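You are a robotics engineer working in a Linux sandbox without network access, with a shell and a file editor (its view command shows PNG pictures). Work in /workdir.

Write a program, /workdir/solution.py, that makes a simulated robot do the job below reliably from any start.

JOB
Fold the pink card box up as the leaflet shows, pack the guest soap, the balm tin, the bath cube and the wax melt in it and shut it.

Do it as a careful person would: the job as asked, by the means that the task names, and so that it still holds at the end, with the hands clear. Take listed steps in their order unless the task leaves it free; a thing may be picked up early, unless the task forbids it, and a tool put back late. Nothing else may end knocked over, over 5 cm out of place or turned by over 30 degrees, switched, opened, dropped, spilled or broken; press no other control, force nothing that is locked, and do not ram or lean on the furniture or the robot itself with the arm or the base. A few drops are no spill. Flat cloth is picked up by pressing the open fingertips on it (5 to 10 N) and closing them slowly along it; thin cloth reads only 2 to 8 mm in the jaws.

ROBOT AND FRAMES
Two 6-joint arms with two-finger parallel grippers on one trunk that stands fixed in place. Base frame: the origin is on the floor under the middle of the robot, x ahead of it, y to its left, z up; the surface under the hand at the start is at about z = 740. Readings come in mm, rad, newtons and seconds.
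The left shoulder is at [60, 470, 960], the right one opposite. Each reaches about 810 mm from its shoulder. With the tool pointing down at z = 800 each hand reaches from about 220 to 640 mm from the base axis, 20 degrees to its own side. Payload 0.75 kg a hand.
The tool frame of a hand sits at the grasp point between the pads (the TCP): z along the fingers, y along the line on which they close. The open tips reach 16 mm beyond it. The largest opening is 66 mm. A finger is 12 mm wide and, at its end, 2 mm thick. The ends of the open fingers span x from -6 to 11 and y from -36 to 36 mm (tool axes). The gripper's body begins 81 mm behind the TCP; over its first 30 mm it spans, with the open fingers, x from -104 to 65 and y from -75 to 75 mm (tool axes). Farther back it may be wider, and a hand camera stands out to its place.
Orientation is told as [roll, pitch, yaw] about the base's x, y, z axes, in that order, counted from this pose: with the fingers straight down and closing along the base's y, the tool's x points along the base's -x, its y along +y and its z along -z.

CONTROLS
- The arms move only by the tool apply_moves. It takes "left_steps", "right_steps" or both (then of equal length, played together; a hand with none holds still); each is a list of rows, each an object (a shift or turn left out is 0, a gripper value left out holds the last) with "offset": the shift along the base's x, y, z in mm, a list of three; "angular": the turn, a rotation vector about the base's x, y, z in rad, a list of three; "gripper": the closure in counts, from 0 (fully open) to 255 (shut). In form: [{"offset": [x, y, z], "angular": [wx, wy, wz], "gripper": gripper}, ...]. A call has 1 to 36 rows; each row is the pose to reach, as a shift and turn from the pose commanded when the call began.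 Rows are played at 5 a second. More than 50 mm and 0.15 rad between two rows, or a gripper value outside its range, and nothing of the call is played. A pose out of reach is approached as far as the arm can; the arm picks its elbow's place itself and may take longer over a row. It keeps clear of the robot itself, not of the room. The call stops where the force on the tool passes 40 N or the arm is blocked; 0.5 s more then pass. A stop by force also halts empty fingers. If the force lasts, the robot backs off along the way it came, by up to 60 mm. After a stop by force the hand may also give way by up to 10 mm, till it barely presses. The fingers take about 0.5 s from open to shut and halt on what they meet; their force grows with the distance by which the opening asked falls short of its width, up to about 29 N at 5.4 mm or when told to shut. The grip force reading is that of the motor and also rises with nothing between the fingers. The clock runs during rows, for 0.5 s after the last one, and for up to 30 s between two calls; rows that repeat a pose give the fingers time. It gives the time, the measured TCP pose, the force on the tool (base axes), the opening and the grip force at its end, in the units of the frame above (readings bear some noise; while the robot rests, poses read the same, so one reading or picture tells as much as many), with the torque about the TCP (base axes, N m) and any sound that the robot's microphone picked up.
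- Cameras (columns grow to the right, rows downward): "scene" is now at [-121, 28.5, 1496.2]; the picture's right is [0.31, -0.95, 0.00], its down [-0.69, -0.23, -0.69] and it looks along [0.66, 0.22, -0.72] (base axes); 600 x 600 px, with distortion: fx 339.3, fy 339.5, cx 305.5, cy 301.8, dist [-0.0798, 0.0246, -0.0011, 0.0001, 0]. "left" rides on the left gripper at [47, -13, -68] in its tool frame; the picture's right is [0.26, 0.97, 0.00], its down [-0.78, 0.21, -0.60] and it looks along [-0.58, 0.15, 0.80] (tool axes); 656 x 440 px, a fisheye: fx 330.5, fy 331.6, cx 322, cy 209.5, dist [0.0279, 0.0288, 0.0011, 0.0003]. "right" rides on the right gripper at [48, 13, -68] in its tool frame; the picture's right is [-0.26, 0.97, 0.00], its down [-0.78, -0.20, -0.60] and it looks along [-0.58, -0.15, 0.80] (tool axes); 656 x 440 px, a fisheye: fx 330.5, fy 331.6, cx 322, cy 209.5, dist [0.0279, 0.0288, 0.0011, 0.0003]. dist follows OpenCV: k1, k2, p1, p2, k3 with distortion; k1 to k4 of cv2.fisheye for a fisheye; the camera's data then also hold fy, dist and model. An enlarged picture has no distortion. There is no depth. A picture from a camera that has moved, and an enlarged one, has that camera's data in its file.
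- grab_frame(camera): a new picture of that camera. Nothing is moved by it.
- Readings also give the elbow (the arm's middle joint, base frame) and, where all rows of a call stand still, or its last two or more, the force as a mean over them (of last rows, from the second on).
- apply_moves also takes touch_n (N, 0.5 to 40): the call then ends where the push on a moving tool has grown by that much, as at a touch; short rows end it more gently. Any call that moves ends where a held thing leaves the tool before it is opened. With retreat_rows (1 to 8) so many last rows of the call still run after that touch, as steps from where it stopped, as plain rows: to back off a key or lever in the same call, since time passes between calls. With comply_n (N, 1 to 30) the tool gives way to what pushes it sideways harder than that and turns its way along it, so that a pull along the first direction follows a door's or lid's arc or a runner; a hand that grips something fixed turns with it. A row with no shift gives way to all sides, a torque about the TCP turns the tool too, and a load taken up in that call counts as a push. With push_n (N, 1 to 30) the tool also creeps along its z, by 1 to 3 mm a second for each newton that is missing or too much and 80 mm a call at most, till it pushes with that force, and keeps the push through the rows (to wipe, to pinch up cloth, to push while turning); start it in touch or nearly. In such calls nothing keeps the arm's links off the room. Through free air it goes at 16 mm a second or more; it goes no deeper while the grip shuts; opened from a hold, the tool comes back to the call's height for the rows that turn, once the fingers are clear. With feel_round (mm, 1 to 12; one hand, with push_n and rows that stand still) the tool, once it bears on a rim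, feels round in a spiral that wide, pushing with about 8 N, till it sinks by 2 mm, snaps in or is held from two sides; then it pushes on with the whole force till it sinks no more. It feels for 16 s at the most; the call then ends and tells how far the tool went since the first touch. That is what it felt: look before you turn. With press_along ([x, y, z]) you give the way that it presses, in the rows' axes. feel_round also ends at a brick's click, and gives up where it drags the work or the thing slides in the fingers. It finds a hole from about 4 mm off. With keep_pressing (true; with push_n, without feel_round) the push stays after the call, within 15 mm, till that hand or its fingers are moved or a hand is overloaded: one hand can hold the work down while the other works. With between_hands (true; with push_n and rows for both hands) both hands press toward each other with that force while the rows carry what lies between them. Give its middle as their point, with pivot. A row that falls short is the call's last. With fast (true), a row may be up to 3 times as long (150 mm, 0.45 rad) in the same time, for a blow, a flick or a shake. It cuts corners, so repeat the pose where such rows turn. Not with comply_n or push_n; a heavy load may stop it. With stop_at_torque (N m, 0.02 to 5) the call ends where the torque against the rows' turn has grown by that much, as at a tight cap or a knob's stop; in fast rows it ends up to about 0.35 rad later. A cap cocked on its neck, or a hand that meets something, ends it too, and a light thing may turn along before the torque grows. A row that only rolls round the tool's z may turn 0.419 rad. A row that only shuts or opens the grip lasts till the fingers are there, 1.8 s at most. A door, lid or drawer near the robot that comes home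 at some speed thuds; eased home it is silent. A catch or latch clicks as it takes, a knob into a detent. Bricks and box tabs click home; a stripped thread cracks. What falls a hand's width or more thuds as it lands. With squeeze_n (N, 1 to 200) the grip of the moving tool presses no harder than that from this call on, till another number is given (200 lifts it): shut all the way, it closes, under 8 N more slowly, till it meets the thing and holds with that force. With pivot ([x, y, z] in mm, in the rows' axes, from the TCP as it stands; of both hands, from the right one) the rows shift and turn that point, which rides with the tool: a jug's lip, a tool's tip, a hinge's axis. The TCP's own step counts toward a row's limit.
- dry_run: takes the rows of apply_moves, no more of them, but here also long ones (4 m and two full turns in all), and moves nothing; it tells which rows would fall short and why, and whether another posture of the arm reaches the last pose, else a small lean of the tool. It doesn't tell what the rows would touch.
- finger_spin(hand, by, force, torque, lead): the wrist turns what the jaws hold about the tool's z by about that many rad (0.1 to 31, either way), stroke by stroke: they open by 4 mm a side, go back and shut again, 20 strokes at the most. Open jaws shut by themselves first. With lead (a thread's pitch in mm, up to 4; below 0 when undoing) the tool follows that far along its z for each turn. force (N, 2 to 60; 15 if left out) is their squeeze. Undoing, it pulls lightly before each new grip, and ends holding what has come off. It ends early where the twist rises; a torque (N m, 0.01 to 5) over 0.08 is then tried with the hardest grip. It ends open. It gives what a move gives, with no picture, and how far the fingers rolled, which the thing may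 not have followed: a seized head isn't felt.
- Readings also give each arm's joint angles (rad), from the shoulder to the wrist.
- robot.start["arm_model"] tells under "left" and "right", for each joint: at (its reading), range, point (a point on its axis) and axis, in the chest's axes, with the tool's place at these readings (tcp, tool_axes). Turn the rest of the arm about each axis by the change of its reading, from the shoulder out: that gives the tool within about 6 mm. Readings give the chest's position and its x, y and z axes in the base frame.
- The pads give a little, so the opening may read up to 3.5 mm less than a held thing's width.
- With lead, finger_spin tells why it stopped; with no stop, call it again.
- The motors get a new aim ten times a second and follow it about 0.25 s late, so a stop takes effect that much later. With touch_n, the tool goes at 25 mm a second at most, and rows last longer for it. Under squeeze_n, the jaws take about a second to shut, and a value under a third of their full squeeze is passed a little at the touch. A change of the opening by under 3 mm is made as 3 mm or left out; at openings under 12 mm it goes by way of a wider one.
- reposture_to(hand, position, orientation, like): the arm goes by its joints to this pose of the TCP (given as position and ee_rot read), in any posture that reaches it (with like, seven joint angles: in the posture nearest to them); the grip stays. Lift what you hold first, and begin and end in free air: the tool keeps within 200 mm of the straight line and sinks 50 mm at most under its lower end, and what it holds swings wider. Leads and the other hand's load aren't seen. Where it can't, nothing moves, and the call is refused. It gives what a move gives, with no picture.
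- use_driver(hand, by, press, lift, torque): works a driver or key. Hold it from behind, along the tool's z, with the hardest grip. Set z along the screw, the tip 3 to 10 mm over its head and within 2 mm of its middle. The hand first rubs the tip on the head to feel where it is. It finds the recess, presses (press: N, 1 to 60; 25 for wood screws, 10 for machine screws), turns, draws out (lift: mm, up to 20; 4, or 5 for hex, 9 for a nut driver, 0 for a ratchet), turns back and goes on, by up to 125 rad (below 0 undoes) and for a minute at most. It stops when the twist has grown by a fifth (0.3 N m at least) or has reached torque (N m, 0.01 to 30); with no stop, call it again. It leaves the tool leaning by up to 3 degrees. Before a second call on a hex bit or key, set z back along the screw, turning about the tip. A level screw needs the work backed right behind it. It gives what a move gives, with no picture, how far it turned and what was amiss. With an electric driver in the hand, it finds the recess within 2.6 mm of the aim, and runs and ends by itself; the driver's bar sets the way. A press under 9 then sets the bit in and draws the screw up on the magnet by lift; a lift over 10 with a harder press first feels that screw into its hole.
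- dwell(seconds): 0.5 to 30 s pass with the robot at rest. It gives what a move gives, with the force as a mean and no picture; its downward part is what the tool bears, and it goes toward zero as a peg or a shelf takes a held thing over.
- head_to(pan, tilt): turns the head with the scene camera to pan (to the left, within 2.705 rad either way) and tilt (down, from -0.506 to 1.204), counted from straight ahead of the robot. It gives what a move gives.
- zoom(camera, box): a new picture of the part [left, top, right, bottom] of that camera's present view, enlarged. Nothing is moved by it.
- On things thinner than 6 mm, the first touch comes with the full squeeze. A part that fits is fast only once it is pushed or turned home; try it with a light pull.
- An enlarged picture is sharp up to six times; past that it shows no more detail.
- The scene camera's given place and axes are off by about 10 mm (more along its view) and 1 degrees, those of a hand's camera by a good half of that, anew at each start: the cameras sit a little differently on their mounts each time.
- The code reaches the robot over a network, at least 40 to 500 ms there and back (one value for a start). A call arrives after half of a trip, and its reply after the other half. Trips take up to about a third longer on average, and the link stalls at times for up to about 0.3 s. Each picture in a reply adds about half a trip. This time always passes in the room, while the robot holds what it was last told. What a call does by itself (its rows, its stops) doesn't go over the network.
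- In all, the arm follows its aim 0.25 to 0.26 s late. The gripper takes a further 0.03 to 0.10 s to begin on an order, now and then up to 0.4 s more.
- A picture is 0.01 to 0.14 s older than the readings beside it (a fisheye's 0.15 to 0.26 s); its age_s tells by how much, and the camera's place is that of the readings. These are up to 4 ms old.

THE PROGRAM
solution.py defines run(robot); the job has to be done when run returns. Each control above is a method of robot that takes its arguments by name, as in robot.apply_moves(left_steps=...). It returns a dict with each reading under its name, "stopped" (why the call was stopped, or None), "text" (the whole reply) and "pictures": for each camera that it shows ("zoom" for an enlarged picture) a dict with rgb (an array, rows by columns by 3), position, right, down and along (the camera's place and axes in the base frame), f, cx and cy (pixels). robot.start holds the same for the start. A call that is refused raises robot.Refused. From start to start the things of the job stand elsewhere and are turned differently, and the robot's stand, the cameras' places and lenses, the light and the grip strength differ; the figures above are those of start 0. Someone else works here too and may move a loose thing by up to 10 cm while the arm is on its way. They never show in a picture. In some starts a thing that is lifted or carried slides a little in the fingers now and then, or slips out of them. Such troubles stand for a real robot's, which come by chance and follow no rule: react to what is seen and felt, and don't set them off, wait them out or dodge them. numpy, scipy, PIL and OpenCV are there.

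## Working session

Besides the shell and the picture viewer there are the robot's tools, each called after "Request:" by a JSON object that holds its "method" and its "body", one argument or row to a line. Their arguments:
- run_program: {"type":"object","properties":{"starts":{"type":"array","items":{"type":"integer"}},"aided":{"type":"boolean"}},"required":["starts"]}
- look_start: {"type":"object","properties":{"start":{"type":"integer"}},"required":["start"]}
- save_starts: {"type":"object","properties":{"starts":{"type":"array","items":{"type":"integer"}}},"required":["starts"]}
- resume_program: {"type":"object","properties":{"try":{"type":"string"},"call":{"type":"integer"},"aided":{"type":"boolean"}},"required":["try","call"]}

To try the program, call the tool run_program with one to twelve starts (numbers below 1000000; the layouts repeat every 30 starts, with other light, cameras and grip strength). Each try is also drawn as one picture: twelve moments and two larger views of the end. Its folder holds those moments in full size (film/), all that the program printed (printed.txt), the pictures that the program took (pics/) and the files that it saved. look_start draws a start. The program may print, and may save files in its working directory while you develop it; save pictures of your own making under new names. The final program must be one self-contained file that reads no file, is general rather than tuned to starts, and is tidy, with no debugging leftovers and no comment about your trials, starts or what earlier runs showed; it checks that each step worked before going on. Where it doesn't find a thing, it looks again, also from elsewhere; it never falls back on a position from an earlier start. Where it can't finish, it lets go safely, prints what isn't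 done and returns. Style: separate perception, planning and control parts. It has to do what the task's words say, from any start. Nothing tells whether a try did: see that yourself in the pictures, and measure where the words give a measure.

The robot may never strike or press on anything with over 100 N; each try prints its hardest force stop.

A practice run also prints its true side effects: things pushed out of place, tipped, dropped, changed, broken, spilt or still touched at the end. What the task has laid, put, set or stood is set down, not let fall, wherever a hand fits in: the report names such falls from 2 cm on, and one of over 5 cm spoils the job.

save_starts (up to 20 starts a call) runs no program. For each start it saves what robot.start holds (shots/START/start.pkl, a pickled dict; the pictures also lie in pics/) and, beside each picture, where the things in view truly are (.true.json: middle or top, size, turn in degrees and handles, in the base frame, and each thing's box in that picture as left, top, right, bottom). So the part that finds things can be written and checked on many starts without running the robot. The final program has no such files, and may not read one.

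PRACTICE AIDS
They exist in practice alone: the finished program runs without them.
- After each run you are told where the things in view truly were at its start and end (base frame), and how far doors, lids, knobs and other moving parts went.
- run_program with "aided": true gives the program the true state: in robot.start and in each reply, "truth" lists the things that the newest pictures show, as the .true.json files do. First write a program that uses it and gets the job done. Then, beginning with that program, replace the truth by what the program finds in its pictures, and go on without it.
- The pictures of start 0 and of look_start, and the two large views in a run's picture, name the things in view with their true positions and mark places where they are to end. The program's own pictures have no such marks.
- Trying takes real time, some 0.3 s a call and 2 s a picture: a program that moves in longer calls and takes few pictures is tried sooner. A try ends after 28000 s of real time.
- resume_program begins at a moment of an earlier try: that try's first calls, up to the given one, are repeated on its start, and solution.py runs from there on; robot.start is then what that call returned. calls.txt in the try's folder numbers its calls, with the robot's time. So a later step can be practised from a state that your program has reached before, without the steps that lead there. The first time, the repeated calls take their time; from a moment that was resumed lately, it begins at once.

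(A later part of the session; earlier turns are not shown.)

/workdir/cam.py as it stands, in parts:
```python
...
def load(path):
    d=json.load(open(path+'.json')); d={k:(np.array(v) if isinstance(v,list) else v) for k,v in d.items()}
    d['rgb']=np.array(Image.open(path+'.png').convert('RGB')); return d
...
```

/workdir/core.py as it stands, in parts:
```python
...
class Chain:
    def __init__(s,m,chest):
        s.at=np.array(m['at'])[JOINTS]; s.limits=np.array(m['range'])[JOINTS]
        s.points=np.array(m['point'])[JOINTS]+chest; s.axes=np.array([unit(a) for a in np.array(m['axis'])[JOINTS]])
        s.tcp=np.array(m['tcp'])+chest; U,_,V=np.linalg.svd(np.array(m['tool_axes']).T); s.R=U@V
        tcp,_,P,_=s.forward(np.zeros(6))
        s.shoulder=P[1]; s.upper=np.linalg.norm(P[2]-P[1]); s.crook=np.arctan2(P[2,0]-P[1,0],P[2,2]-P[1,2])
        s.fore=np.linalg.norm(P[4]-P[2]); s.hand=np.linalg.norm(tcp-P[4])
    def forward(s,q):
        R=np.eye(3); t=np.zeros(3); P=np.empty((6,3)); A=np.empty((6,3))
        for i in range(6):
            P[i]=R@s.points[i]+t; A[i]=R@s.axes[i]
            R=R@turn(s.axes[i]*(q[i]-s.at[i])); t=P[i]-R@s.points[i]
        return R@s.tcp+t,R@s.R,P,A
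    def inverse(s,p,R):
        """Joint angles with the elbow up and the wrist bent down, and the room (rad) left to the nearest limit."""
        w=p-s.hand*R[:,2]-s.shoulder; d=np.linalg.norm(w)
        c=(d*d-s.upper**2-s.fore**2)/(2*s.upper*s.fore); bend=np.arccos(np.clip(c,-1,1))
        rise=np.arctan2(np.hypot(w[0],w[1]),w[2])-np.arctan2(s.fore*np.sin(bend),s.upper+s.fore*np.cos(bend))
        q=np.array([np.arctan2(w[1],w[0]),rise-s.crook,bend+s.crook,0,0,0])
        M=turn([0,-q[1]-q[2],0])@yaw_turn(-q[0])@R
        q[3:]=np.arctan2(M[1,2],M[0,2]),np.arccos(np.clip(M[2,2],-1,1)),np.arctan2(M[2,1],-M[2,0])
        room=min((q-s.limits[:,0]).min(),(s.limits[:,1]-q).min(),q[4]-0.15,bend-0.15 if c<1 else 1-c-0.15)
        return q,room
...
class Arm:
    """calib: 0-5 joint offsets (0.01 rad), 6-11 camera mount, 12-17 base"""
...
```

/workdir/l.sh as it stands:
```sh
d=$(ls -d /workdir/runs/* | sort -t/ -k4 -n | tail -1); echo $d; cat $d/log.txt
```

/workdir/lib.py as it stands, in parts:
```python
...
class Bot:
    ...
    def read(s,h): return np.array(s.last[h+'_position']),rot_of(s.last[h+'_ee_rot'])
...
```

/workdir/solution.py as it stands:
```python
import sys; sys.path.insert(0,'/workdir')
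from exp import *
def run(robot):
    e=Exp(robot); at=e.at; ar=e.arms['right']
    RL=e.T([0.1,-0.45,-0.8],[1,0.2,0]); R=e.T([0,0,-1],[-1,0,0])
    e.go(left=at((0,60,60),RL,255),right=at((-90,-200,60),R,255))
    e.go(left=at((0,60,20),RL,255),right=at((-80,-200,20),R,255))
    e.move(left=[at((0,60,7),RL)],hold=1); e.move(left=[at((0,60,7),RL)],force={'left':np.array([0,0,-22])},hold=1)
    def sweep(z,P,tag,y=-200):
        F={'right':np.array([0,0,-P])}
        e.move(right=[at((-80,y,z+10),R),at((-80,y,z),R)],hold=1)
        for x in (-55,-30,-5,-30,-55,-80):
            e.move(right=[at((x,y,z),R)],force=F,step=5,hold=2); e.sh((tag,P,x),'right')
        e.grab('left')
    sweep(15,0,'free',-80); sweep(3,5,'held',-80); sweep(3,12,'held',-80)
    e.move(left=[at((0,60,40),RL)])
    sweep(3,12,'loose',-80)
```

Request:
{"method": "run_program", "body": {
  "starts": [0],
  "aided": true
}}

```text
start 0: the program crashed; ended at 6 s after 2 calls; force stops 0; side effects: none; picture: runs/025_start0/film.png
truly, at the start (base frame, mm): pink card box middle [493.0, -20.0, 741.0], turned -171.0 degrees; guest soap middle [393.0, 302.0, 757.0], turned -89.0 degrees; pink card box inside top [493.0, -22.0, 743.0], turned -171.0 degrees; balm tin middle [460.0, 276.0, 755.0], turned -93.0 degrees; bath cube middle [528.0, 303.0, 758.0], turned -100.0 degrees; wax melt middle [594.0, 279.0, 755.0], turned -87.0 degrees; pink card box right side middle [372.0, -40.0, 741.0], turned to 0.0 degrees (shut 90.0, open 0.0); pink card box right front ear middle [355.0, 67.0, 741.0], turned to -0.0 degrees (shut 90.0, open 0.0); pink card box right back ear middle [390.0, -145.0, 741.0], turned to 0.0 degrees (shut 90.0, open 0.0); pink card box front wall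 middle [476.0, 86.0, 741.0], turned to -0.0 degrees (shut 90.0, open 0.0); pink card box back wall middle [510.0, -126.0, 741.0], turned to -0.0 degrees (shut 90.0, open 0.0); pink card box wall top middle [471.0, 114.0, 741.0], turned to -0.0 degrees (shut 90.0, open 0.0); treat tray middle [492.0, 281.0, 745.0], turned -93.0 degrees; pink card box inner wall middle [467.0, 142.0, 741.0], turned to -0.0 degrees (shut 90.0, open 0.0); pink card box right lid wing middle [417.0, -248.0, 741.0], turned to 0.0 degrees (shut 90.0, open 0.0); pink card box lid middle [527.0, -227.0, 741.0], turned to 0.0 degrees (shut 90.0, open 0.0)
truly, at the end (base frame, mm): pink card box middle [493.0, -20.0, 741.0], turned -171.0 degrees; guest soap middle [393.0, 302.0, 757.0], turned -89.0 degrees; pink card box inside top [493.0, -22.0, 743.0], turned -171.0 degrees; balm tin middle [460.0, 276.0, 755.0], turned -93.0 degrees; bath cube middle [528.0, 303.0, 758.0], turned -100.0 degrees; wax melt middle [594.0, 279.0, 755.0], turned -87.0 degrees; pink card box right lid wing middle [417.0, -248.0, 741.0], turned to 0.0 degrees (shut 90.0, open 0.0); pink card box lid middle [527.0, -227.0, 741.0], turned to 0.0 degrees (shut 90.0, open 0.0); pink card box right back ear middle [390.0, -145.0, 741.0], turned to 0.0 degrees (shut 90.0, open 0.0); pink card box back wall middle [510.0, -126.0, 741.0], turned to -0.0 degrees (shut 90.0, open 0.0); pink card box lid flap middle [542.0, -323.0, 741.0], turned to 0.0 degrees (shut 90.0, open 0.0); pink card box left lid wing middle [637.0, -212.0, 741.0], turned to 0.0 degrees (shut 90.0, open 0.0); pink card box right side middle [372.0, -40.0, 741.0], turned to 0.0 degrees (shut 90.0, open 0.0); pink card box left back ear middle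 [631.0, -106.0, 741.0], turned to 0.0 degrees (shut 90.0, open 0.0); pink card box left side middle [614.0, 0.0, 741.0], turned to 0.0 degrees (shut 90.0, open 0.0); pink card box right front ear middle [355.0, 67.0, 741.0], turned to -0.0 degrees (shut 90.0, open 0.0)
truly, parts that move: pink card box right side turns from 90 (shut) to 0 (open) degrees: 0 at the start, 0 to 0 on the way, 0 at the end; pink card box right front ear turns from 90 (shut) to 0 (open) degrees: -0 at the start, -0 to -0 on the way, -0 at the end; pink card box right back ear turns from 90 (shut) to 0 (open) degrees: 0 at the start, 0 to 0 on the way, 0 at the end; pink card box front wall turns from 90 (shut) to 0 (open) degrees: -0 at the start, -0 to -0 on the way, -0 at the end; pink card box back wall turns from 90 (shut) to 0 (open) degrees: -0 at the start, -0 to -0 on the way, -0 at the end; pink card box wall top turns from 90 (shut) to 0 (open) degrees: -0 at the start, -0 to -0 on the way, -0 at the end; pink card box inner wall turns from 90 (shut) to 0 (open) degrees: -0 at the start, -0 to -0 on the way, -0 at the end; pink card box right lid wing turns from 90 (shut) to 0 (open) degrees: 0 at the start, 0 to 0 on the way, 0 at the end
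Traceback (most recent call last):
  File "solution.py", line 8, in run
    e.move(left=[at((0,60,7),RL)],hold=1); e.move(left=[at((0,60,7),RL)],force={'left':np.array([0,0,-22])},hold=1)
    ~~~~~~^^^^^^^^^^^^^^^^^^^^^^^^^^^^^^^
  File "/workdir/exp.py", line 29, in move
    def move(s,**k): return s.m.move(**k)
                            ~~~~~~~~^^^^^
  File "/workdir/core.py", line 121, in move
    track[h]+=[(s.joints(h,between(prev[h],W[h],j/k)),W[h][2] if len(W[h])>2 else None) for j in range(1,k+1)]; prev[h]=W[h]
                ~~~~~~~~^^^^^^^^^^^^^^^^^^^^^^^^^^^^^
  File "/workdir/core.py", line 103, in joints
    if room<0: raise Unreachable(h)
               ^^^^^^^^^^^^^^^^^^^^
core.Unreachable: left
```

```bash
cd /workdir && sh l.sh
```

```text
/workdir/runs/025_start0
  !! room left 0.06 [ 30.   33.8 106.8  37.2  12.9 -53.2]
  !! room left 0.01 [ 27.5  32.  110.9  40.7  10.2 -54.9]
  !! room left -0.03 [ 24.8  30.4 114.5  45.7   7.9 -58.3]
```

```bash
cd /workdir && python3 - <<'E'
s=open('core.py').read()
s=s.replace("tcp,_,P,_=s.forward(np.zeros(6))","tcp,_,P,A=s.forward(np.zeros(6)); s.sign=np.sign(A.sum(1))")
s=s.replace("        room=min((q-s.limits","        q*=s.sign\n        room=min((q-s.limits")
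open('core.py','w').write(s)
E
python3 -c "
import pickle;from core import *
S=pickle.load(open('shots/0/start.pkl','rb'));a=Arm('left',S);print(a.chain.sign,a.chain.forward(np.zeros(6))[1].round(2),a.chain.inverse(*a.read),a.q)"; python3 fake.py 0
```

```text
[-1.  1.  1. -1.  1. -1.] [[ 1.  0. -0.]
 [-0.  1. -0.]
 [ 0.  0.  1.]] (array([ 3.93843897e-01, -1.41341983e-01,  1.73448228e+00, -1.44432197e-03,
        1.56852487e+00,  3.91780671e-01]), np.float64(0.6305851312380613)) [ 3.93843897e-01 -1.41341983e-01  1.73448228e+00 -1.44432197e-03
  1.56852487e+00  3.91780671e-01]
fake done
```

Request:
{"method": "run_program", "body": {
  "starts": [0],
  "aided": true
}}

```text
start 0: the program ran to its end; ended at 71 s after 37 calls; force stops 0; side effects: treat box is still touched; treat box back is still touched; picture: runs/026_start0/film.png
truly, at the start (base frame, mm): pink card box middle [493.0, -20.0, 741.0], turned -171.0 degrees; guest soap middle [393.0, 302.0, 757.0], turned -89.0 degrees; pink card box inside top [493.0, -22.0, 743.0], turned -171.0 degrees; balm tin middle [460.0, 276.0, 755.0], turned -93.0 degrees; bath cube middle [528.0, 303.0, 758.0], turned -100.0 degrees; wax melt middle [594.0, 279.0, 755.0], turned -87.0 degrees; pink card box right side middle [372.0, -40.0, 741.0], turned to 0.0 degrees (shut 90.0, open 0.0); pink card box right front ear middle [355.0, 67.0, 741.0], turned to -0.0 degrees (shut 90.0, open 0.0); pink card box right back ear middle [390.0, -145.0, 741.0], turned to 0.0 degrees (shut 90.0, open 0.0); pink card box front wall middle [476.0, 86.0, 741.0], turned to -0.0 degrees (shut 90.0, open 0.0); pink card box back wall middle [510.0, -126.0, 741.0], turned to -0.0 degrees (shut 90.0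, open 0.0); pink card box wall top middle [471.0, 114.0, 741.0], turned to -0.0 degrees (shut 90.0, open 0.0); treat tray middle [492.0, 281.0, 745.0], turned -93.0 degrees; pink card box inner wall middle [467.0, 142.0, 741.0], turned to -0.0 degrees (shut 90.0, open 0.0); pink card box right lid wing middle [417.0, -248.0, 741.0], turned to 0.0 degrees (shut 90.0, open 0.0); pink card box lid middle [527.0, -227.0, 741.0], turned to 0.0 degrees (shut 90.0, open 0.0)
truly, at the end (base frame, mm): pink card box middle [514.0, -21.0, 741.0], turned -170.0 degrees; guest soap middle [393.0, 302.0, 757.0], turned -89.0 degrees; pink card box inside top [514.0, -23.0, 743.0], turned -170.0 degrees; balm tin middle [460.0, 276.0, 755.0], turned -93.0 degrees; bath cube middle [528.0, 303.0, 758.0], turned -100.0 degrees; wax melt middle [594.0, 279.0, 755.0], turned -87.0 degrees; pink card box right back ear middle [412.0, -147.0, 742.0], turned to 0.2 degrees (shut 90.0, open 0.0); pink card box front wall middle [496.0, 85.0, 742.0], turned to -0.0 degrees (shut 90.0, open 0.0); pink card box wall top middle [491.0, 113.0, 742.0], turned to 0.0 degrees (shut 90.0, open 0.0); pink card box back wall middle [532.0, -127.0, 741.0], turned to 0.0 degrees (shut 90.0, open 0.0); pink card box right side middle [394.0, -42.0, 742.0], turned to 0.2 degrees (shut 90.0, open 0.0); pink card box inner wall middle [487.0, 141.0, 742.0], turned to -0.0 degrees (shut 90.0, open 0.0); pink card box right front ear middle [376.0, 64.0, 742.0], turned to 0.0 degrees (shut 90.0, open 0.0); pink card box right lid wing middle [439.0, -249.0, 742.0], turned to 0.1 degrees (shut 90.0, open 0.0); pink card box left front ear middle [617.0, 105.0, 742.0], turned to 0.0 degrees (shut 90.0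, open 0.0); pink card box lid middle [549.0, -228.0, 742.0], turned to -0.0 degrees (shut 90.0, open 0.0)
truly, parts that move: pink card box right side turns from 90 (shut) to 0 (open) degrees: 0 at the start, 0 to 0.2 on the way, 0.2 at the end; pink card box right front ear turns from 90 (shut) to 0 (open) degrees: -0 at the start, -0 to -0 on the way, 0 at the end; pink card box right back ear turns from 90 (shut) to 0 (open) degrees: 0 at the start, 0 to 0.2 on the way, 0.2 at the end; pink card box front wall turns from 90 (shut) to 0 (open) degrees: -0 at the start, -0 to -0 on the way, -0 at the end; pink card box back wall turns from 90 (shut) to 0 (open) degrees: -0 at the start, -0 to 0.2 on the way, 0 at the end; pink card box wall top turns from 90 (shut) to 0 (open) degrees: -0 at the start, -0 to -0 on the way, 0 at the end; pink card box inner wall turns from 90 (shut) to 0 (open) degrees: -0 at the start, -0 to -0 on the way, -0 at the end; pink card box right lid wing turns from 90 (shut) to 0 (open) degrees: 0 at the start, 0 to 0.1 on the way, 0.1 at the end
```

```bash
cd /workdir && sh l.sh
```

```text
/workdir/runs/026_start0
('free', 0, -55) r [-53.8 -78.2  14.7] F [-11.   -7.1   3. ] w 0.0
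('free', 0, -30) r [-29.6 -78.9  15.3] F [-14.7  -7.7   2.6] w 0.0
('free', 0, -5) r [ -4.  -78.3  14.7] F [-15.6  -9.7   2.4] w 0.0
('free', 0, -30) r [-29.9 -79.7  10.9] F [13.9  9.4 -4.2] w 0.0
('free', 0, -55) r [-54.5 -80.3  11.9] F [12.8  7.  -3.8] w 0.0
('free', 0, -80) r [-80.4 -79.2  11.9] F [ 8.8  5.9 -4.1] w 0.0
    BOX[494.0, -21.0, 741.0],9.0,t0
('held', 5, -55) r [-63.2 -73.1   1.7] F [-15.   -6.1  10.1] w 0.0
('held', 5, -30) r [-38.9 -70.4   1.6] F [-16.   -6.5   9.2] w 0.0
('held', 5, -5) r [-13.5 -69.8   1.8] F [-15.1  -6.7   7.3] w 0.0
('held', 5, -30) r [-27.7 -79.    1.8] F [14.8  7.4 -0.4] w 0.0
('held', 5, -55) r [-50.5 -83.3   1.8] F [13.4  6.4 -0.9] w 0.0
('held', 5, -80) r [-75.6 -83.1   1.9] F [11.   4.8  0. ] w 0.0
    BOX[497.0, -20.0, 741.0],10.0,t0
('held', 12, -55) r [-68.4 -75.3   1.3] F [-19.8  -8.8  20. ] w 0.0
('held', 12, -30) r [-45.8 -69.5   1.3] F [-22.8  -9.4  21. ] w 0.0
('held', 12, -5) r [-22.5 -65.    1.4] F [-22.4  -9.4  19.2] w 0.0
('held', 12, -30) r [-30.8 -72.    1.5] F [14.8  9.6  4.4] w 0.0
('held', 12, -55) r [-49.8 -81.8   2. ] F [14.8  6.8  3.9] w 0.0
('held', 12, -80) r [-71.8 -85.8   1.7] F [14.4  5.6  4.1] w 0.0
    BOX[502.0, -18.0, 741.0],12.0,t0
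('loose', 12, -55) r [-63.5 -73.1   1.5] F [-15.3  -5.1  17.2] w 0.0
('loose', 12, -30) r [-41.6 -68.4   1.8] F [-16.7  -5.6  17.6] w 0.0
('loose', 12, -5) r [-17.1 -65.2   1.8] F [-16.2  -3.7  17.3] w 0.0
('loose', 12, -30) r [-31.4 -75.8   1.8] F [9.1 4.8 4.8] w 0.0
('loose', 12, -55) r [-51.4 -83.1   2. ] F [13.6  4.9  5. ] w 0.0
('loose', 12, -80) r [-75.3 -85.2   2. ] F [11.8  4.5  5.2] w 0.0
    BOX[514.0, -21.0, 741.0],10.0,t0
```

```bash
cd /workdir
cat calib.py cam.py calib3.py
```

```text
import pickle,sys,numpy as np,cv2
from scipy.optimize import least_squares
from scipy.ndimage import map_coordinates, gaussian_filter1d
from lib import *; from cam import *
np.set_printoptions(suppress=True,linewidth=170,precision=2)
half=[(0,188.3),(35,188.3),(37,191.2),(69,191.2),(71,188.3),(92,188.3),(94,132.5),(97.5,132.5),(97.5,82),None,(99.5,80),(99.5,138),(136.5,138),(146,118.5),(146,78.2),(147.7,78.2),(147.7,-78.2),(146,-78.2),(146,-116),(136,-136),(99.5,-136),(99.5,-80),None,(96.5,-82),(96.5,-132.6),(92,-132.6),None,(93,-139),(102,-141.5),(112,-149),(123,-163),(135.5,-186),(135.5,-262),(92,-278),(92,-285.7),(87,-285.7),(76.5,-327.6),(0,-327.6),None,(35,73),(35,77.3),(72,77.3),(72,73),(35,73)]
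half[-5:]=[(35,73),(72,73),(72,77.3),(35,77.3),(35,73)]
def samples(step=4):
    P=[];N=[];I=[]
    for i,(a,b) in enumerate(zip(half[:-1],half[1:])):
        if a is None or b is None: continue
        a=np.array(a,float);b=np.array(b,float);L=np.linalg.norm(b-a)
        if L<4.2: continue
        t=(b-a)/L;n=np.array([-t[1],t[0]])
        k=max(1,int((L-3)/step))
        for s in (np.linspace(2,L-2,k) if k>1 else [L/2]):
            for sg in(1,-1): P.append([*((a+t*s)*[sg,1]),0]);N.append([*(n*[sg,1]),0]);I.append(i)
    return np.array(P),np.array(N),np.array(I)
P0,N0,I0=samples()
def prep(pic):
    im=pic['rgb'].astype(np.float32)
    pic['L']=cv2.GaussianBlur(im[...,0]+im[...,2]-2*im[...,1],(0,0),0.8)
    dark=(cv2.GaussianBlur(im.max(2),(0,0),1)<70).astype(np.uint8)
    dark=cv2.morphologyEx(dark,cv2.MORPH_OPEN,np.ones((9,9),np.uint8))
    pic['bad']=cv2.dilate(dark,np.ones((9,9),np.uint8))
def measure(pic,P,N,R,t,rng):
    uv=project(pic,P,R,t); T=np.cross(N,[0,0,1.]); tt=project(pic,P+T*.5,R,t)-uv; tt/=np.linalg.norm(tt,axis=1)[:,None]
    n=np.c_[-tt[:,1],tt[:,0]]; n*=np.sign(((project(pic,P+N*.5,R,t)-uv)*n).sum(1))[:,None]
    s=np.arange(-rng-2,rng+2.01,.5); H,W=pic['L'].shape
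    pts=uv[:,None]+n[:,None]*s[None,:,None]
    prof=sum(map_coordinates(pic['L'],[pts[...,1]+k*tt[:,1:],pts[...,0]+k*tt[:,:1]],order=1,mode='nearest') for k in(-1.5,0,1.5))/3
    g=-gaussian_filter1d(prof,1.5,axis=1,order=1)*2
    g[:,:4]=g[:,-4:]=-1
    w=g*np.exp(-.5*(s/rng)**2); k=np.clip(w.argmax(1),5,len(s)-6); r=np.arange(len(P))
    a,b,c=g[r,k-1],g[r,k],g[r,k+1]; d=s[k]+.5*np.clip(.5*(a-c)/(a-2*b+c-1e-6),-1,1)
    e=uv+n*d[:,None]; ok=(e[:,0]>3)&(e[:,0]<W-4)&(e[:,1]>3)&(e[:,1]<H-4)&(b>5)&(((P-t)@R)[:,2]>10)
    ei=np.clip(e,0,[W-1,H-1]).astype(int); ok&=pic['bad'][ei[:,1],ei[:,0]]==0
    return e,n,ok
def fit(pic,P,N,R,t,ranges=(40,25,14,8,4,3,3)):
    for rng in ranges:
        e,n,ok=measure(pic,P,N,R,t,rng)
        def f(x): return np.r_[((project(pic,P[ok],rv(x[:3]/100)@R,t+x[3:])-e[ok])*n[ok]).sum(1),x*0.02*rng]
        s=least_squares(f,np.zeros(6),loss='cauchy',f_scale=max(.4,rng/6),max_nfev=15); R=rv(s.x[:3]/100)@R; t=t+s.x[3:]
    r=np.full(len(P),np.nan); r[ok]=s.fun[:-6]
    return R,t,r,e,n,s.jac.T@s.jac
if __name__=='__main__':
  for run in sys.argv[1:]:
    start,data=pickle.load(open(f'runs/{run}/data.pkl','rb'))
    tr=[t for t in start['truth'] if t['name']=='pink card box'][0]
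    C=np.array(tr['centre'][:2]+[742.8]); Q=Rz(np.radians(tr['yaw']+180)); P=P0@Q.T+C; N=N0@Q.T
    out=[]
    for h,r in data:
        pic=r['pictures'][h]; prep(pic); Rc=np.array([pic['right'],pic['down'],pic['along']]).T
        R,t,res,e,n,Hs=fit(pic,P,N,Rc,pic['position'])
        good=(np.abs(res)<1).sum(); tot=np.isfinite(res).sum()
        if len(out)%5==0: print(h,good,tot,np.degrees(logm(R@Rc.T)),t-pic['position'],np.sqrt(np.diag(np.linalg.inv(Hs))))
        out.append(dict(h=h,r=r,pic=pic,R=R,t=t,res=res,e=e,n=n,H=Hs,good=good,tot=tot))
    print([(o['good']*100//o['tot']).item() for o in out])
    pickle.dump((start,out,P,N),open(f'tmp/fit_{run}.pkl','wb'))
import numpy as np, cv2, json
from PIL import Image
def load(path):
    d=json.load(open(path+'.json')); d={k:(np.array(v) if isinstance(v,list) else v) for k,v in d.items()}
    d['rgb']=np.array(Image.open(path+'.png').convert('RGB')); return d
def project(pic,P,R=None,t=None):
    P=np.asarray(P,float)
    if R is None: R=np.array([pic['right'],pic['down'],pic['along']]).T; t=pic['position']
    q=(P-t)@R
    fx=pic['f']; fy=pic.get('fy',fx); m=pic.get('model'); k=pic.get('dist')
    if m=='fisheye':
        r=np.hypot(q[...,0],q[...,1])+1e-12; th=np.arctan2(r,q[...,2]); t2=th*th
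        s=th*(1+t2*(k[0]+t2*(k[1]+t2*(k[2]+t2*k[3]))))/r
        x,y=q[...,0]*s,q[...,1]*s
    else:
        x,y=q[...,0]/q[...,2],q[...,1]/q[...,2]
        if m=='radial':
            r2=x*x+y*y; s=1+r2*(k[0]+r2*(k[1]+r2*k[4]))
            x,y=x*s+2*k[2]*x*y+k[3]*(r2+2*x*x), y*s+k[2]*(r2+2*y*y)+2*k[3]*x*y
    return np.stack([fx*x+pic['cx'],fy*y+pic['cy']],-1)
import pickle,sys,numpy as np
from scipy.optimize import least_squares
from core import *
np.set_printoptions(suppress=True,linewidth=170,precision=2)
SIG=np.array([1,1,1,2.5,2.5,3, 1,1,1,4,4,4, .4,.4,.4,3,3,3])
for run in sys.argv[1:]:
  start,out,P,N=pickle.load(open(f'tmp/fit_{run}.pkl','rb')); res={}
  for h in HANDS:
    a=Arm(h,start); O=[o for o in out if o['h']==h]
    for o in O:
        a.update(o['r']); o['q']=a.q.copy(); o['W']=np.linalg.cholesky(np.linalg.inv(np.linalg.inv(o['H'])+np.diag([.01]*3+[.1]*3))).T
    def err(x,o):
        R,t=a.camera(o['pic'],o['q'],x); return np.r_[turn_vector(R@o['R'].T)*100,t-o['t']]
    def fit(O): return least_squares(lambda x:np.concatenate([x/SIG]+[o['W']@err(x,o) for o in O]),np.zeros(18),loss='soft_l1').x
    x=fit(O); res[h]=x; print(h,x,np.sqrt(np.mean([err(x,o)**2 for o in O],0)))
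    for n in(4,6,8,12):
        y=fit(O[:n]); print('  ',n,np.sqrt(np.mean([(a.true_pose(o['q'],x)[0]-a.true_pose(o['q'],y)[0])**2 for o in O],0)),(x-y)[5])
  pickle.dump(res,open(f'tmp/cal_{run.split("start")[1]}.pkl','wb'))
```

```bash
cd /workdir; ls; cat core.py
```

```text
__pycache__
calib.py
calib2.py
calib3.py
cam.py
core.py
core_old.py
exp.py
fake.py
fr.py
fr2.py
hinge.py
l.sh
lib.py
mont.py
pics
runs
shots
solution.py
start0
tmp
import numpy as np, cv2
UP=np.array([0.,0.,1.])
DOWNWARD=np.diag([-1.,1.,-1.])
HANDS=('left','right')
def unit(v):
    v=np.asarray(v,float); return v/np.linalg.norm(v)
def turn(v): return cv2.Rodrigues(np.asarray(v,float))[0]
def turn_vector(R):
    w=0.5*np.array([R[2,1]-R[1,2],R[0,2]-R[2,0],R[1,0]-R[0,1]]); s=np.linalg.norm(w)
    a=np.arctan2(s,0.5*(np.trace(R)-1))
    if a>3.0: return cv2.Rodrigues(R)[0].ravel()
    return w*(a/s) if s>1e-12 else w
def yaw_turn(a): return turn([0,0,a])
def cross(a,b): return np.array([a[1]*b[2]-a[2]*b[1],a[2]*b[0]-a[0]*b[2],a[0]*b[1]-a[1]*b[0]])
def tool(z,y):
    z=unit(z); y=np.asarray(y,float); y=unit(y-z*(y@z)); return np.array([cross(y,z),y,z]).T
def wrap(a): return (a+np.pi)%(2*np.pi)-np.pi
JOINTS=[0,1,3,4,5,6]
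class Chain:
    def __init__(s,m,chest):
        s.at=np.array(m['at'])[JOINTS]; s.limits=np.array(m['range'])[JOINTS]
        s.points=np.array(m['point'])[JOINTS]+chest; s.axes=np.array([unit(a) for a in np.array(m['axis'])[JOINTS]])
        s.tcp=np.array(m['tcp'])+chest; U,_,V=np.linalg.svd(np.array(m['tool_axes']).T); s.R=U@V
        tcp,_,P,A=s.forward(np.zeros(6)); s.sign=np.sign(A.sum(1))
        s.shoulder=P[1]; s.upper=np.linalg.norm(P[2]-P[1]); s.crook=np.arctan2(P[2,0]-P[1,0],P[2,2]-P[1,2])
        s.fore=np.linalg.norm(P[4]-P[2]); s.hand=np.linalg.norm(tcp-P[4])
    def forward(s,q):
        R=np.eye(3); t=np.zeros(3); P=np.empty((6,3)); A=np.empty((6,3))
        for i in range(6):
            P[i]=R@s.points[i]+t; A[i]=R@s.axes[i]
            R=R@turn(s.axes[i]*(q[i]-s.at[i])); t=P[i]-R@s.points[i]
        return R@s.tcp+t,R@s.R,P,A
    def inverse(s,p,R):
        """Joint angles with the elbow up and the wrist bent down, and the room (rad) left to the nearest limit."""
        w=p-s.hand*R[:,2]-s.shoulder; d=np.linalg.norm(w)
        c=(d*d-s.upper**2-s.fore**2)/(2*s.upper*s.fore); bend=np.arccos(np.clip(c,-1,1))
        rise=np.arctan2(np.hypot(w[0],w[1]),w[2])-np.arctan2(s.fore*np.sin(bend),s.upper+s.fore*np.cos(bend))
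        q=np.array([np.arctan2(w[1],w[0]),rise-s.crook,bend+s.crook,0,0,0])
        M=turn([0,-q[1]-q[2],0])@yaw_turn(-q[0])@R
        q[3:]=np.arctan2(M[1,2],M[0,2]),np.arccos(np.clip(M[2,2],-1,1)),np.arctan2(M[2,1],-M[2,0])
        q*=s.sign
        room=min((q-s.limits[:,0]).min(),(s.limits[:,1]-q).min(),q[4]-0.15,bend-0.15 if c<1 else 1-c-0.15)
        return q,room
    def gravity(s,q):
        p,R,P,A=s.forward(q)
        parts=[(1,0.8,P[1]+(P[2]-P[1])*0.69),(2,0.32,P[2]+(P[4]-P[2])*0.35),(3,0.41,P[2]+(P[4]-P[2])*0.84),(5,0.715,P[4]+R[:,2]*96-R[:,0]*10)]
        return np.array([-9.81e-3*sum(m*cross(A[i],c-P[i])[2] for j,m,c in parts if j>=i) for i in range(6)])
BASE_PIVOT=np.array([400.,0,800])
LAG=np.array([4,10.6,7.6,1.2,1.4,4.8])*1e-3
SAG=np.array([0,2.6,2.7,15,11,0])*1e-3
STIFFNESS=np.array([250,265,227,60,120,20.])
class Unreachable(Exception): pass
class Arm:
    """calib: 0-5 joint offsets (0.01 rad), 6-11 camera mount, 12-17 base"""
    def __init__(s,name,start):
        s.name=name; s.chain=Chain(start['arm_model'][name],np.array([0,0,960.]))
        s.calib=np.zeros(18); s.update(start)
        s.aim=s.q.copy(); s.way=np.zeros(6); s.trust=0
        s.sent=(s.read[0]+[0,0,8],DOWNWARD); s.grip=0
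    def update(s,r):
        rpy=r[s.name+'_ee_rot']; R=turn([0,0,rpy[2]])@turn([0,rpy[1],0])@turn([rpy[0],0,0])@DOWNWARD
        s.read=(np.array(r[s.name+'_position']),R); s.q=np.array(r[s.name+'_joint angles'])[JOINTS]
        q,room=s.chain.inverse(*s.read)
        if np.abs(q-s.q).max()<0.01: s.q=q
        s.force=np.array(r[s.name+'_contact_force']); s.width=r[s.name+'_width']
    def true_pose(s,q=None,c=None):
        c=s.calib if c is None else c
        p,R=s.chain.forward((s.q if q is None else q)+c[:6]*.01)[:2]; B=turn(c[12:15]*.01)
        return B@(p-BASE_PIVOT)+BASE_PIVOT+c[15:18],B@R
    def joints_for(s,p,R):
        c=s.calib; B=turn(c[12:15]*.01)
        q,room=s.chain.inverse(B.T@(p-c[15:18]-BASE_PIVOT)+BASE_PIVOT,B.T@R)
        q=q-c[:6]*.01
        return q,min(room,q[4]-0.15,q[2]-s.chain.crook-0.15,*(s.chain.limits[:,1]-q),*(q-s.chain.limits[:,0]))
    def command_for(s,q,force=None):
        s.way=np.clip(s.way+(q-s.aim)/0.002,-1,1); s.aim=q
        q1=q+LAG*s.way-SAG*s.chain.gravity(q)
        if force is not None:
            p,R,P,A=s.chain.forward(q); q1=q1+np.cross(A,p+16*R[:,2]-P)@force*1e-3/STIFFNESS
        return s.chain.forward(q1)[:2]
    def learn(s):
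        p,R=s.chain.forward(s.aim)[:2]; p1,R1=s.chain.forward(s.q)[:2]; s.trust+=1; gain=max(1/s.trust,0.15)
        s.sent=(s.sent[0]+gain*(p1-p),turn(gain*turn_vector(R1@R.T))@s.sent[1])
    def camera(s,pic,q,c=None):
        c=s.calib if c is None else c
        p0,R0=s.chain.forward(q)[:2]; p,R=s.true_pose(q,c)
        axes=np.array([pic['right'],pic['down'],pic['along']]).T
        return R@turn(c[6:9]*.01)@R0.T@axes, p+R@(R0.T@(pic['position']-p0)+c[9:12])
_log=None
def log(*a):
    global _log
    if _log is None: _log=open('log.txt','w'); np.set_printoptions(suppress=True,precision=1,linewidth=200)
    print(*a,file=_log,flush=True)
def between(a,b,t): return a[0]+(b[0]-a[0])*t,turn(turn_vector(b[1]@a[1].T)*t)@a[1]
def steps(a,b,shift,angle): return max(1,int(np.ceil(max(np.linalg.norm(b[0]-a[0])/shift,np.linalg.norm(turn_vector(b[1]@a[1].T))/angle))))
class Motion:
    def __init__(s,robot):
        s.robot=robot; s.arms={h:Arm(h,robot.start) for h in HANDS}; s.reply=robot.start
    def goal(s,h):
        a=s.arms[h]; return a.true_pose(a.aim)
    def joints(s,h,pose):
        q,room=s.arms[h].joints_for(np.asarray(pose[0],float),pose[1])
        if room<0.1: log('  !! room',h,round(room,2),q*57.3)
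        if room<0: raise Unreachable(h)
        return q
    def go(s,**goals):
        """free air, by the joints"""
        ends={h:s.joints(h,g) for h,g in goals.items()}
        n=int(max(np.abs((ends[h]-s.arms[h].aim)/[.08,.08,.1,.14,.14,.14]).max() for h in ends))+2
        track={h:[(s.arms[h].aim+(ends[h]-s.arms[h].aim)*t,goals[h][2] if len(goals[h])>2 else None) for t in [*np.linspace(0,1,n+1)[1:],1]] for h in ends}
        ok=s.play(track,{})
        if ok:
            for h in ends: s.arms[h].learn()
        return ok
    def move(s,step=30,turn_step=0.12,hold=0,force={},**kw):
        paths={h:kw.pop(h) for h in HANDS if h in kw}
        track={h:[] for h in paths}; prev={h:s.goal(h) for h in paths}
        for i in range(max(len(p) for p in paths.values())):
            W={h:paths[h][min(i,len(paths[h])-1)] for h in paths}
            k=max(steps(prev[h],W[h],step,turn_step) for h in paths)
            for h in paths:
                track[h]+=[(s.joints(h,between(prev[h],W[h],j/k)),W[h][2] if len(W[h])>2 else None) for j in range(1,k+1)]; prev[h]=W[h]
        return s.play({h:t+t[-1:]*hold for h,t in track.items()},force,**kw)
    def play(s,track,force,**kw):
        full={h:[] for h in track}; prev={h:s.arms[h].sent for h in track}
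        for i in range(len(next(iter(track.values())))):
            W={h:s.arms[h].command_for(track[h][i][0],force.get(h)) for h in track}
            k=max(steps(prev[h],W[h],49,0.148) for h in track)
            for h in track:
                full[h]+=[(*between(prev[h],W[h],j/k),track[h][i][1]) for j in range(1,k+1)]; prev[h]=W[h]
        for i in range(0,len(next(iter(full.values()))),36):
            args={}
            for h in full:
                a=s.arms[h]; args[h+'_steps']=[]
                for p,R,g in full[h][i:i+36]:
                    row={'offset':(p-a.sent[0]).tolist(),'angular':turn_vector(R@a.sent[1].T).tolist()}
                    if g is not None: row['gripper']=a.grip=int(g)
                    args[h+'_steps'].append(row)
                a.sent=(p,R)
            s.note(s.robot.apply_moves(**args,**kw))
            short='out of reach' in s.reply['text']
            if s.reply['stopped'] or short:
                log('  !! STOPPED',s.reply['stopped'])
                for h in full:
                    a=s.arms[h]; a.aim=a.q.copy(); a.trust=0
                    a.sent=a.command_for(a.q) if short else a.read
                return False
        return True
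    def note(s,r):
        s.reply=r
        for a in s.arms.values(): a.update(r)
        for l in r['text'].split('\n'):
            if not l.startswith(('left_','right_','time_s','chest','head pan','stops so far')) and 'joints allow' not in l: log('  text:',l[:300])
```

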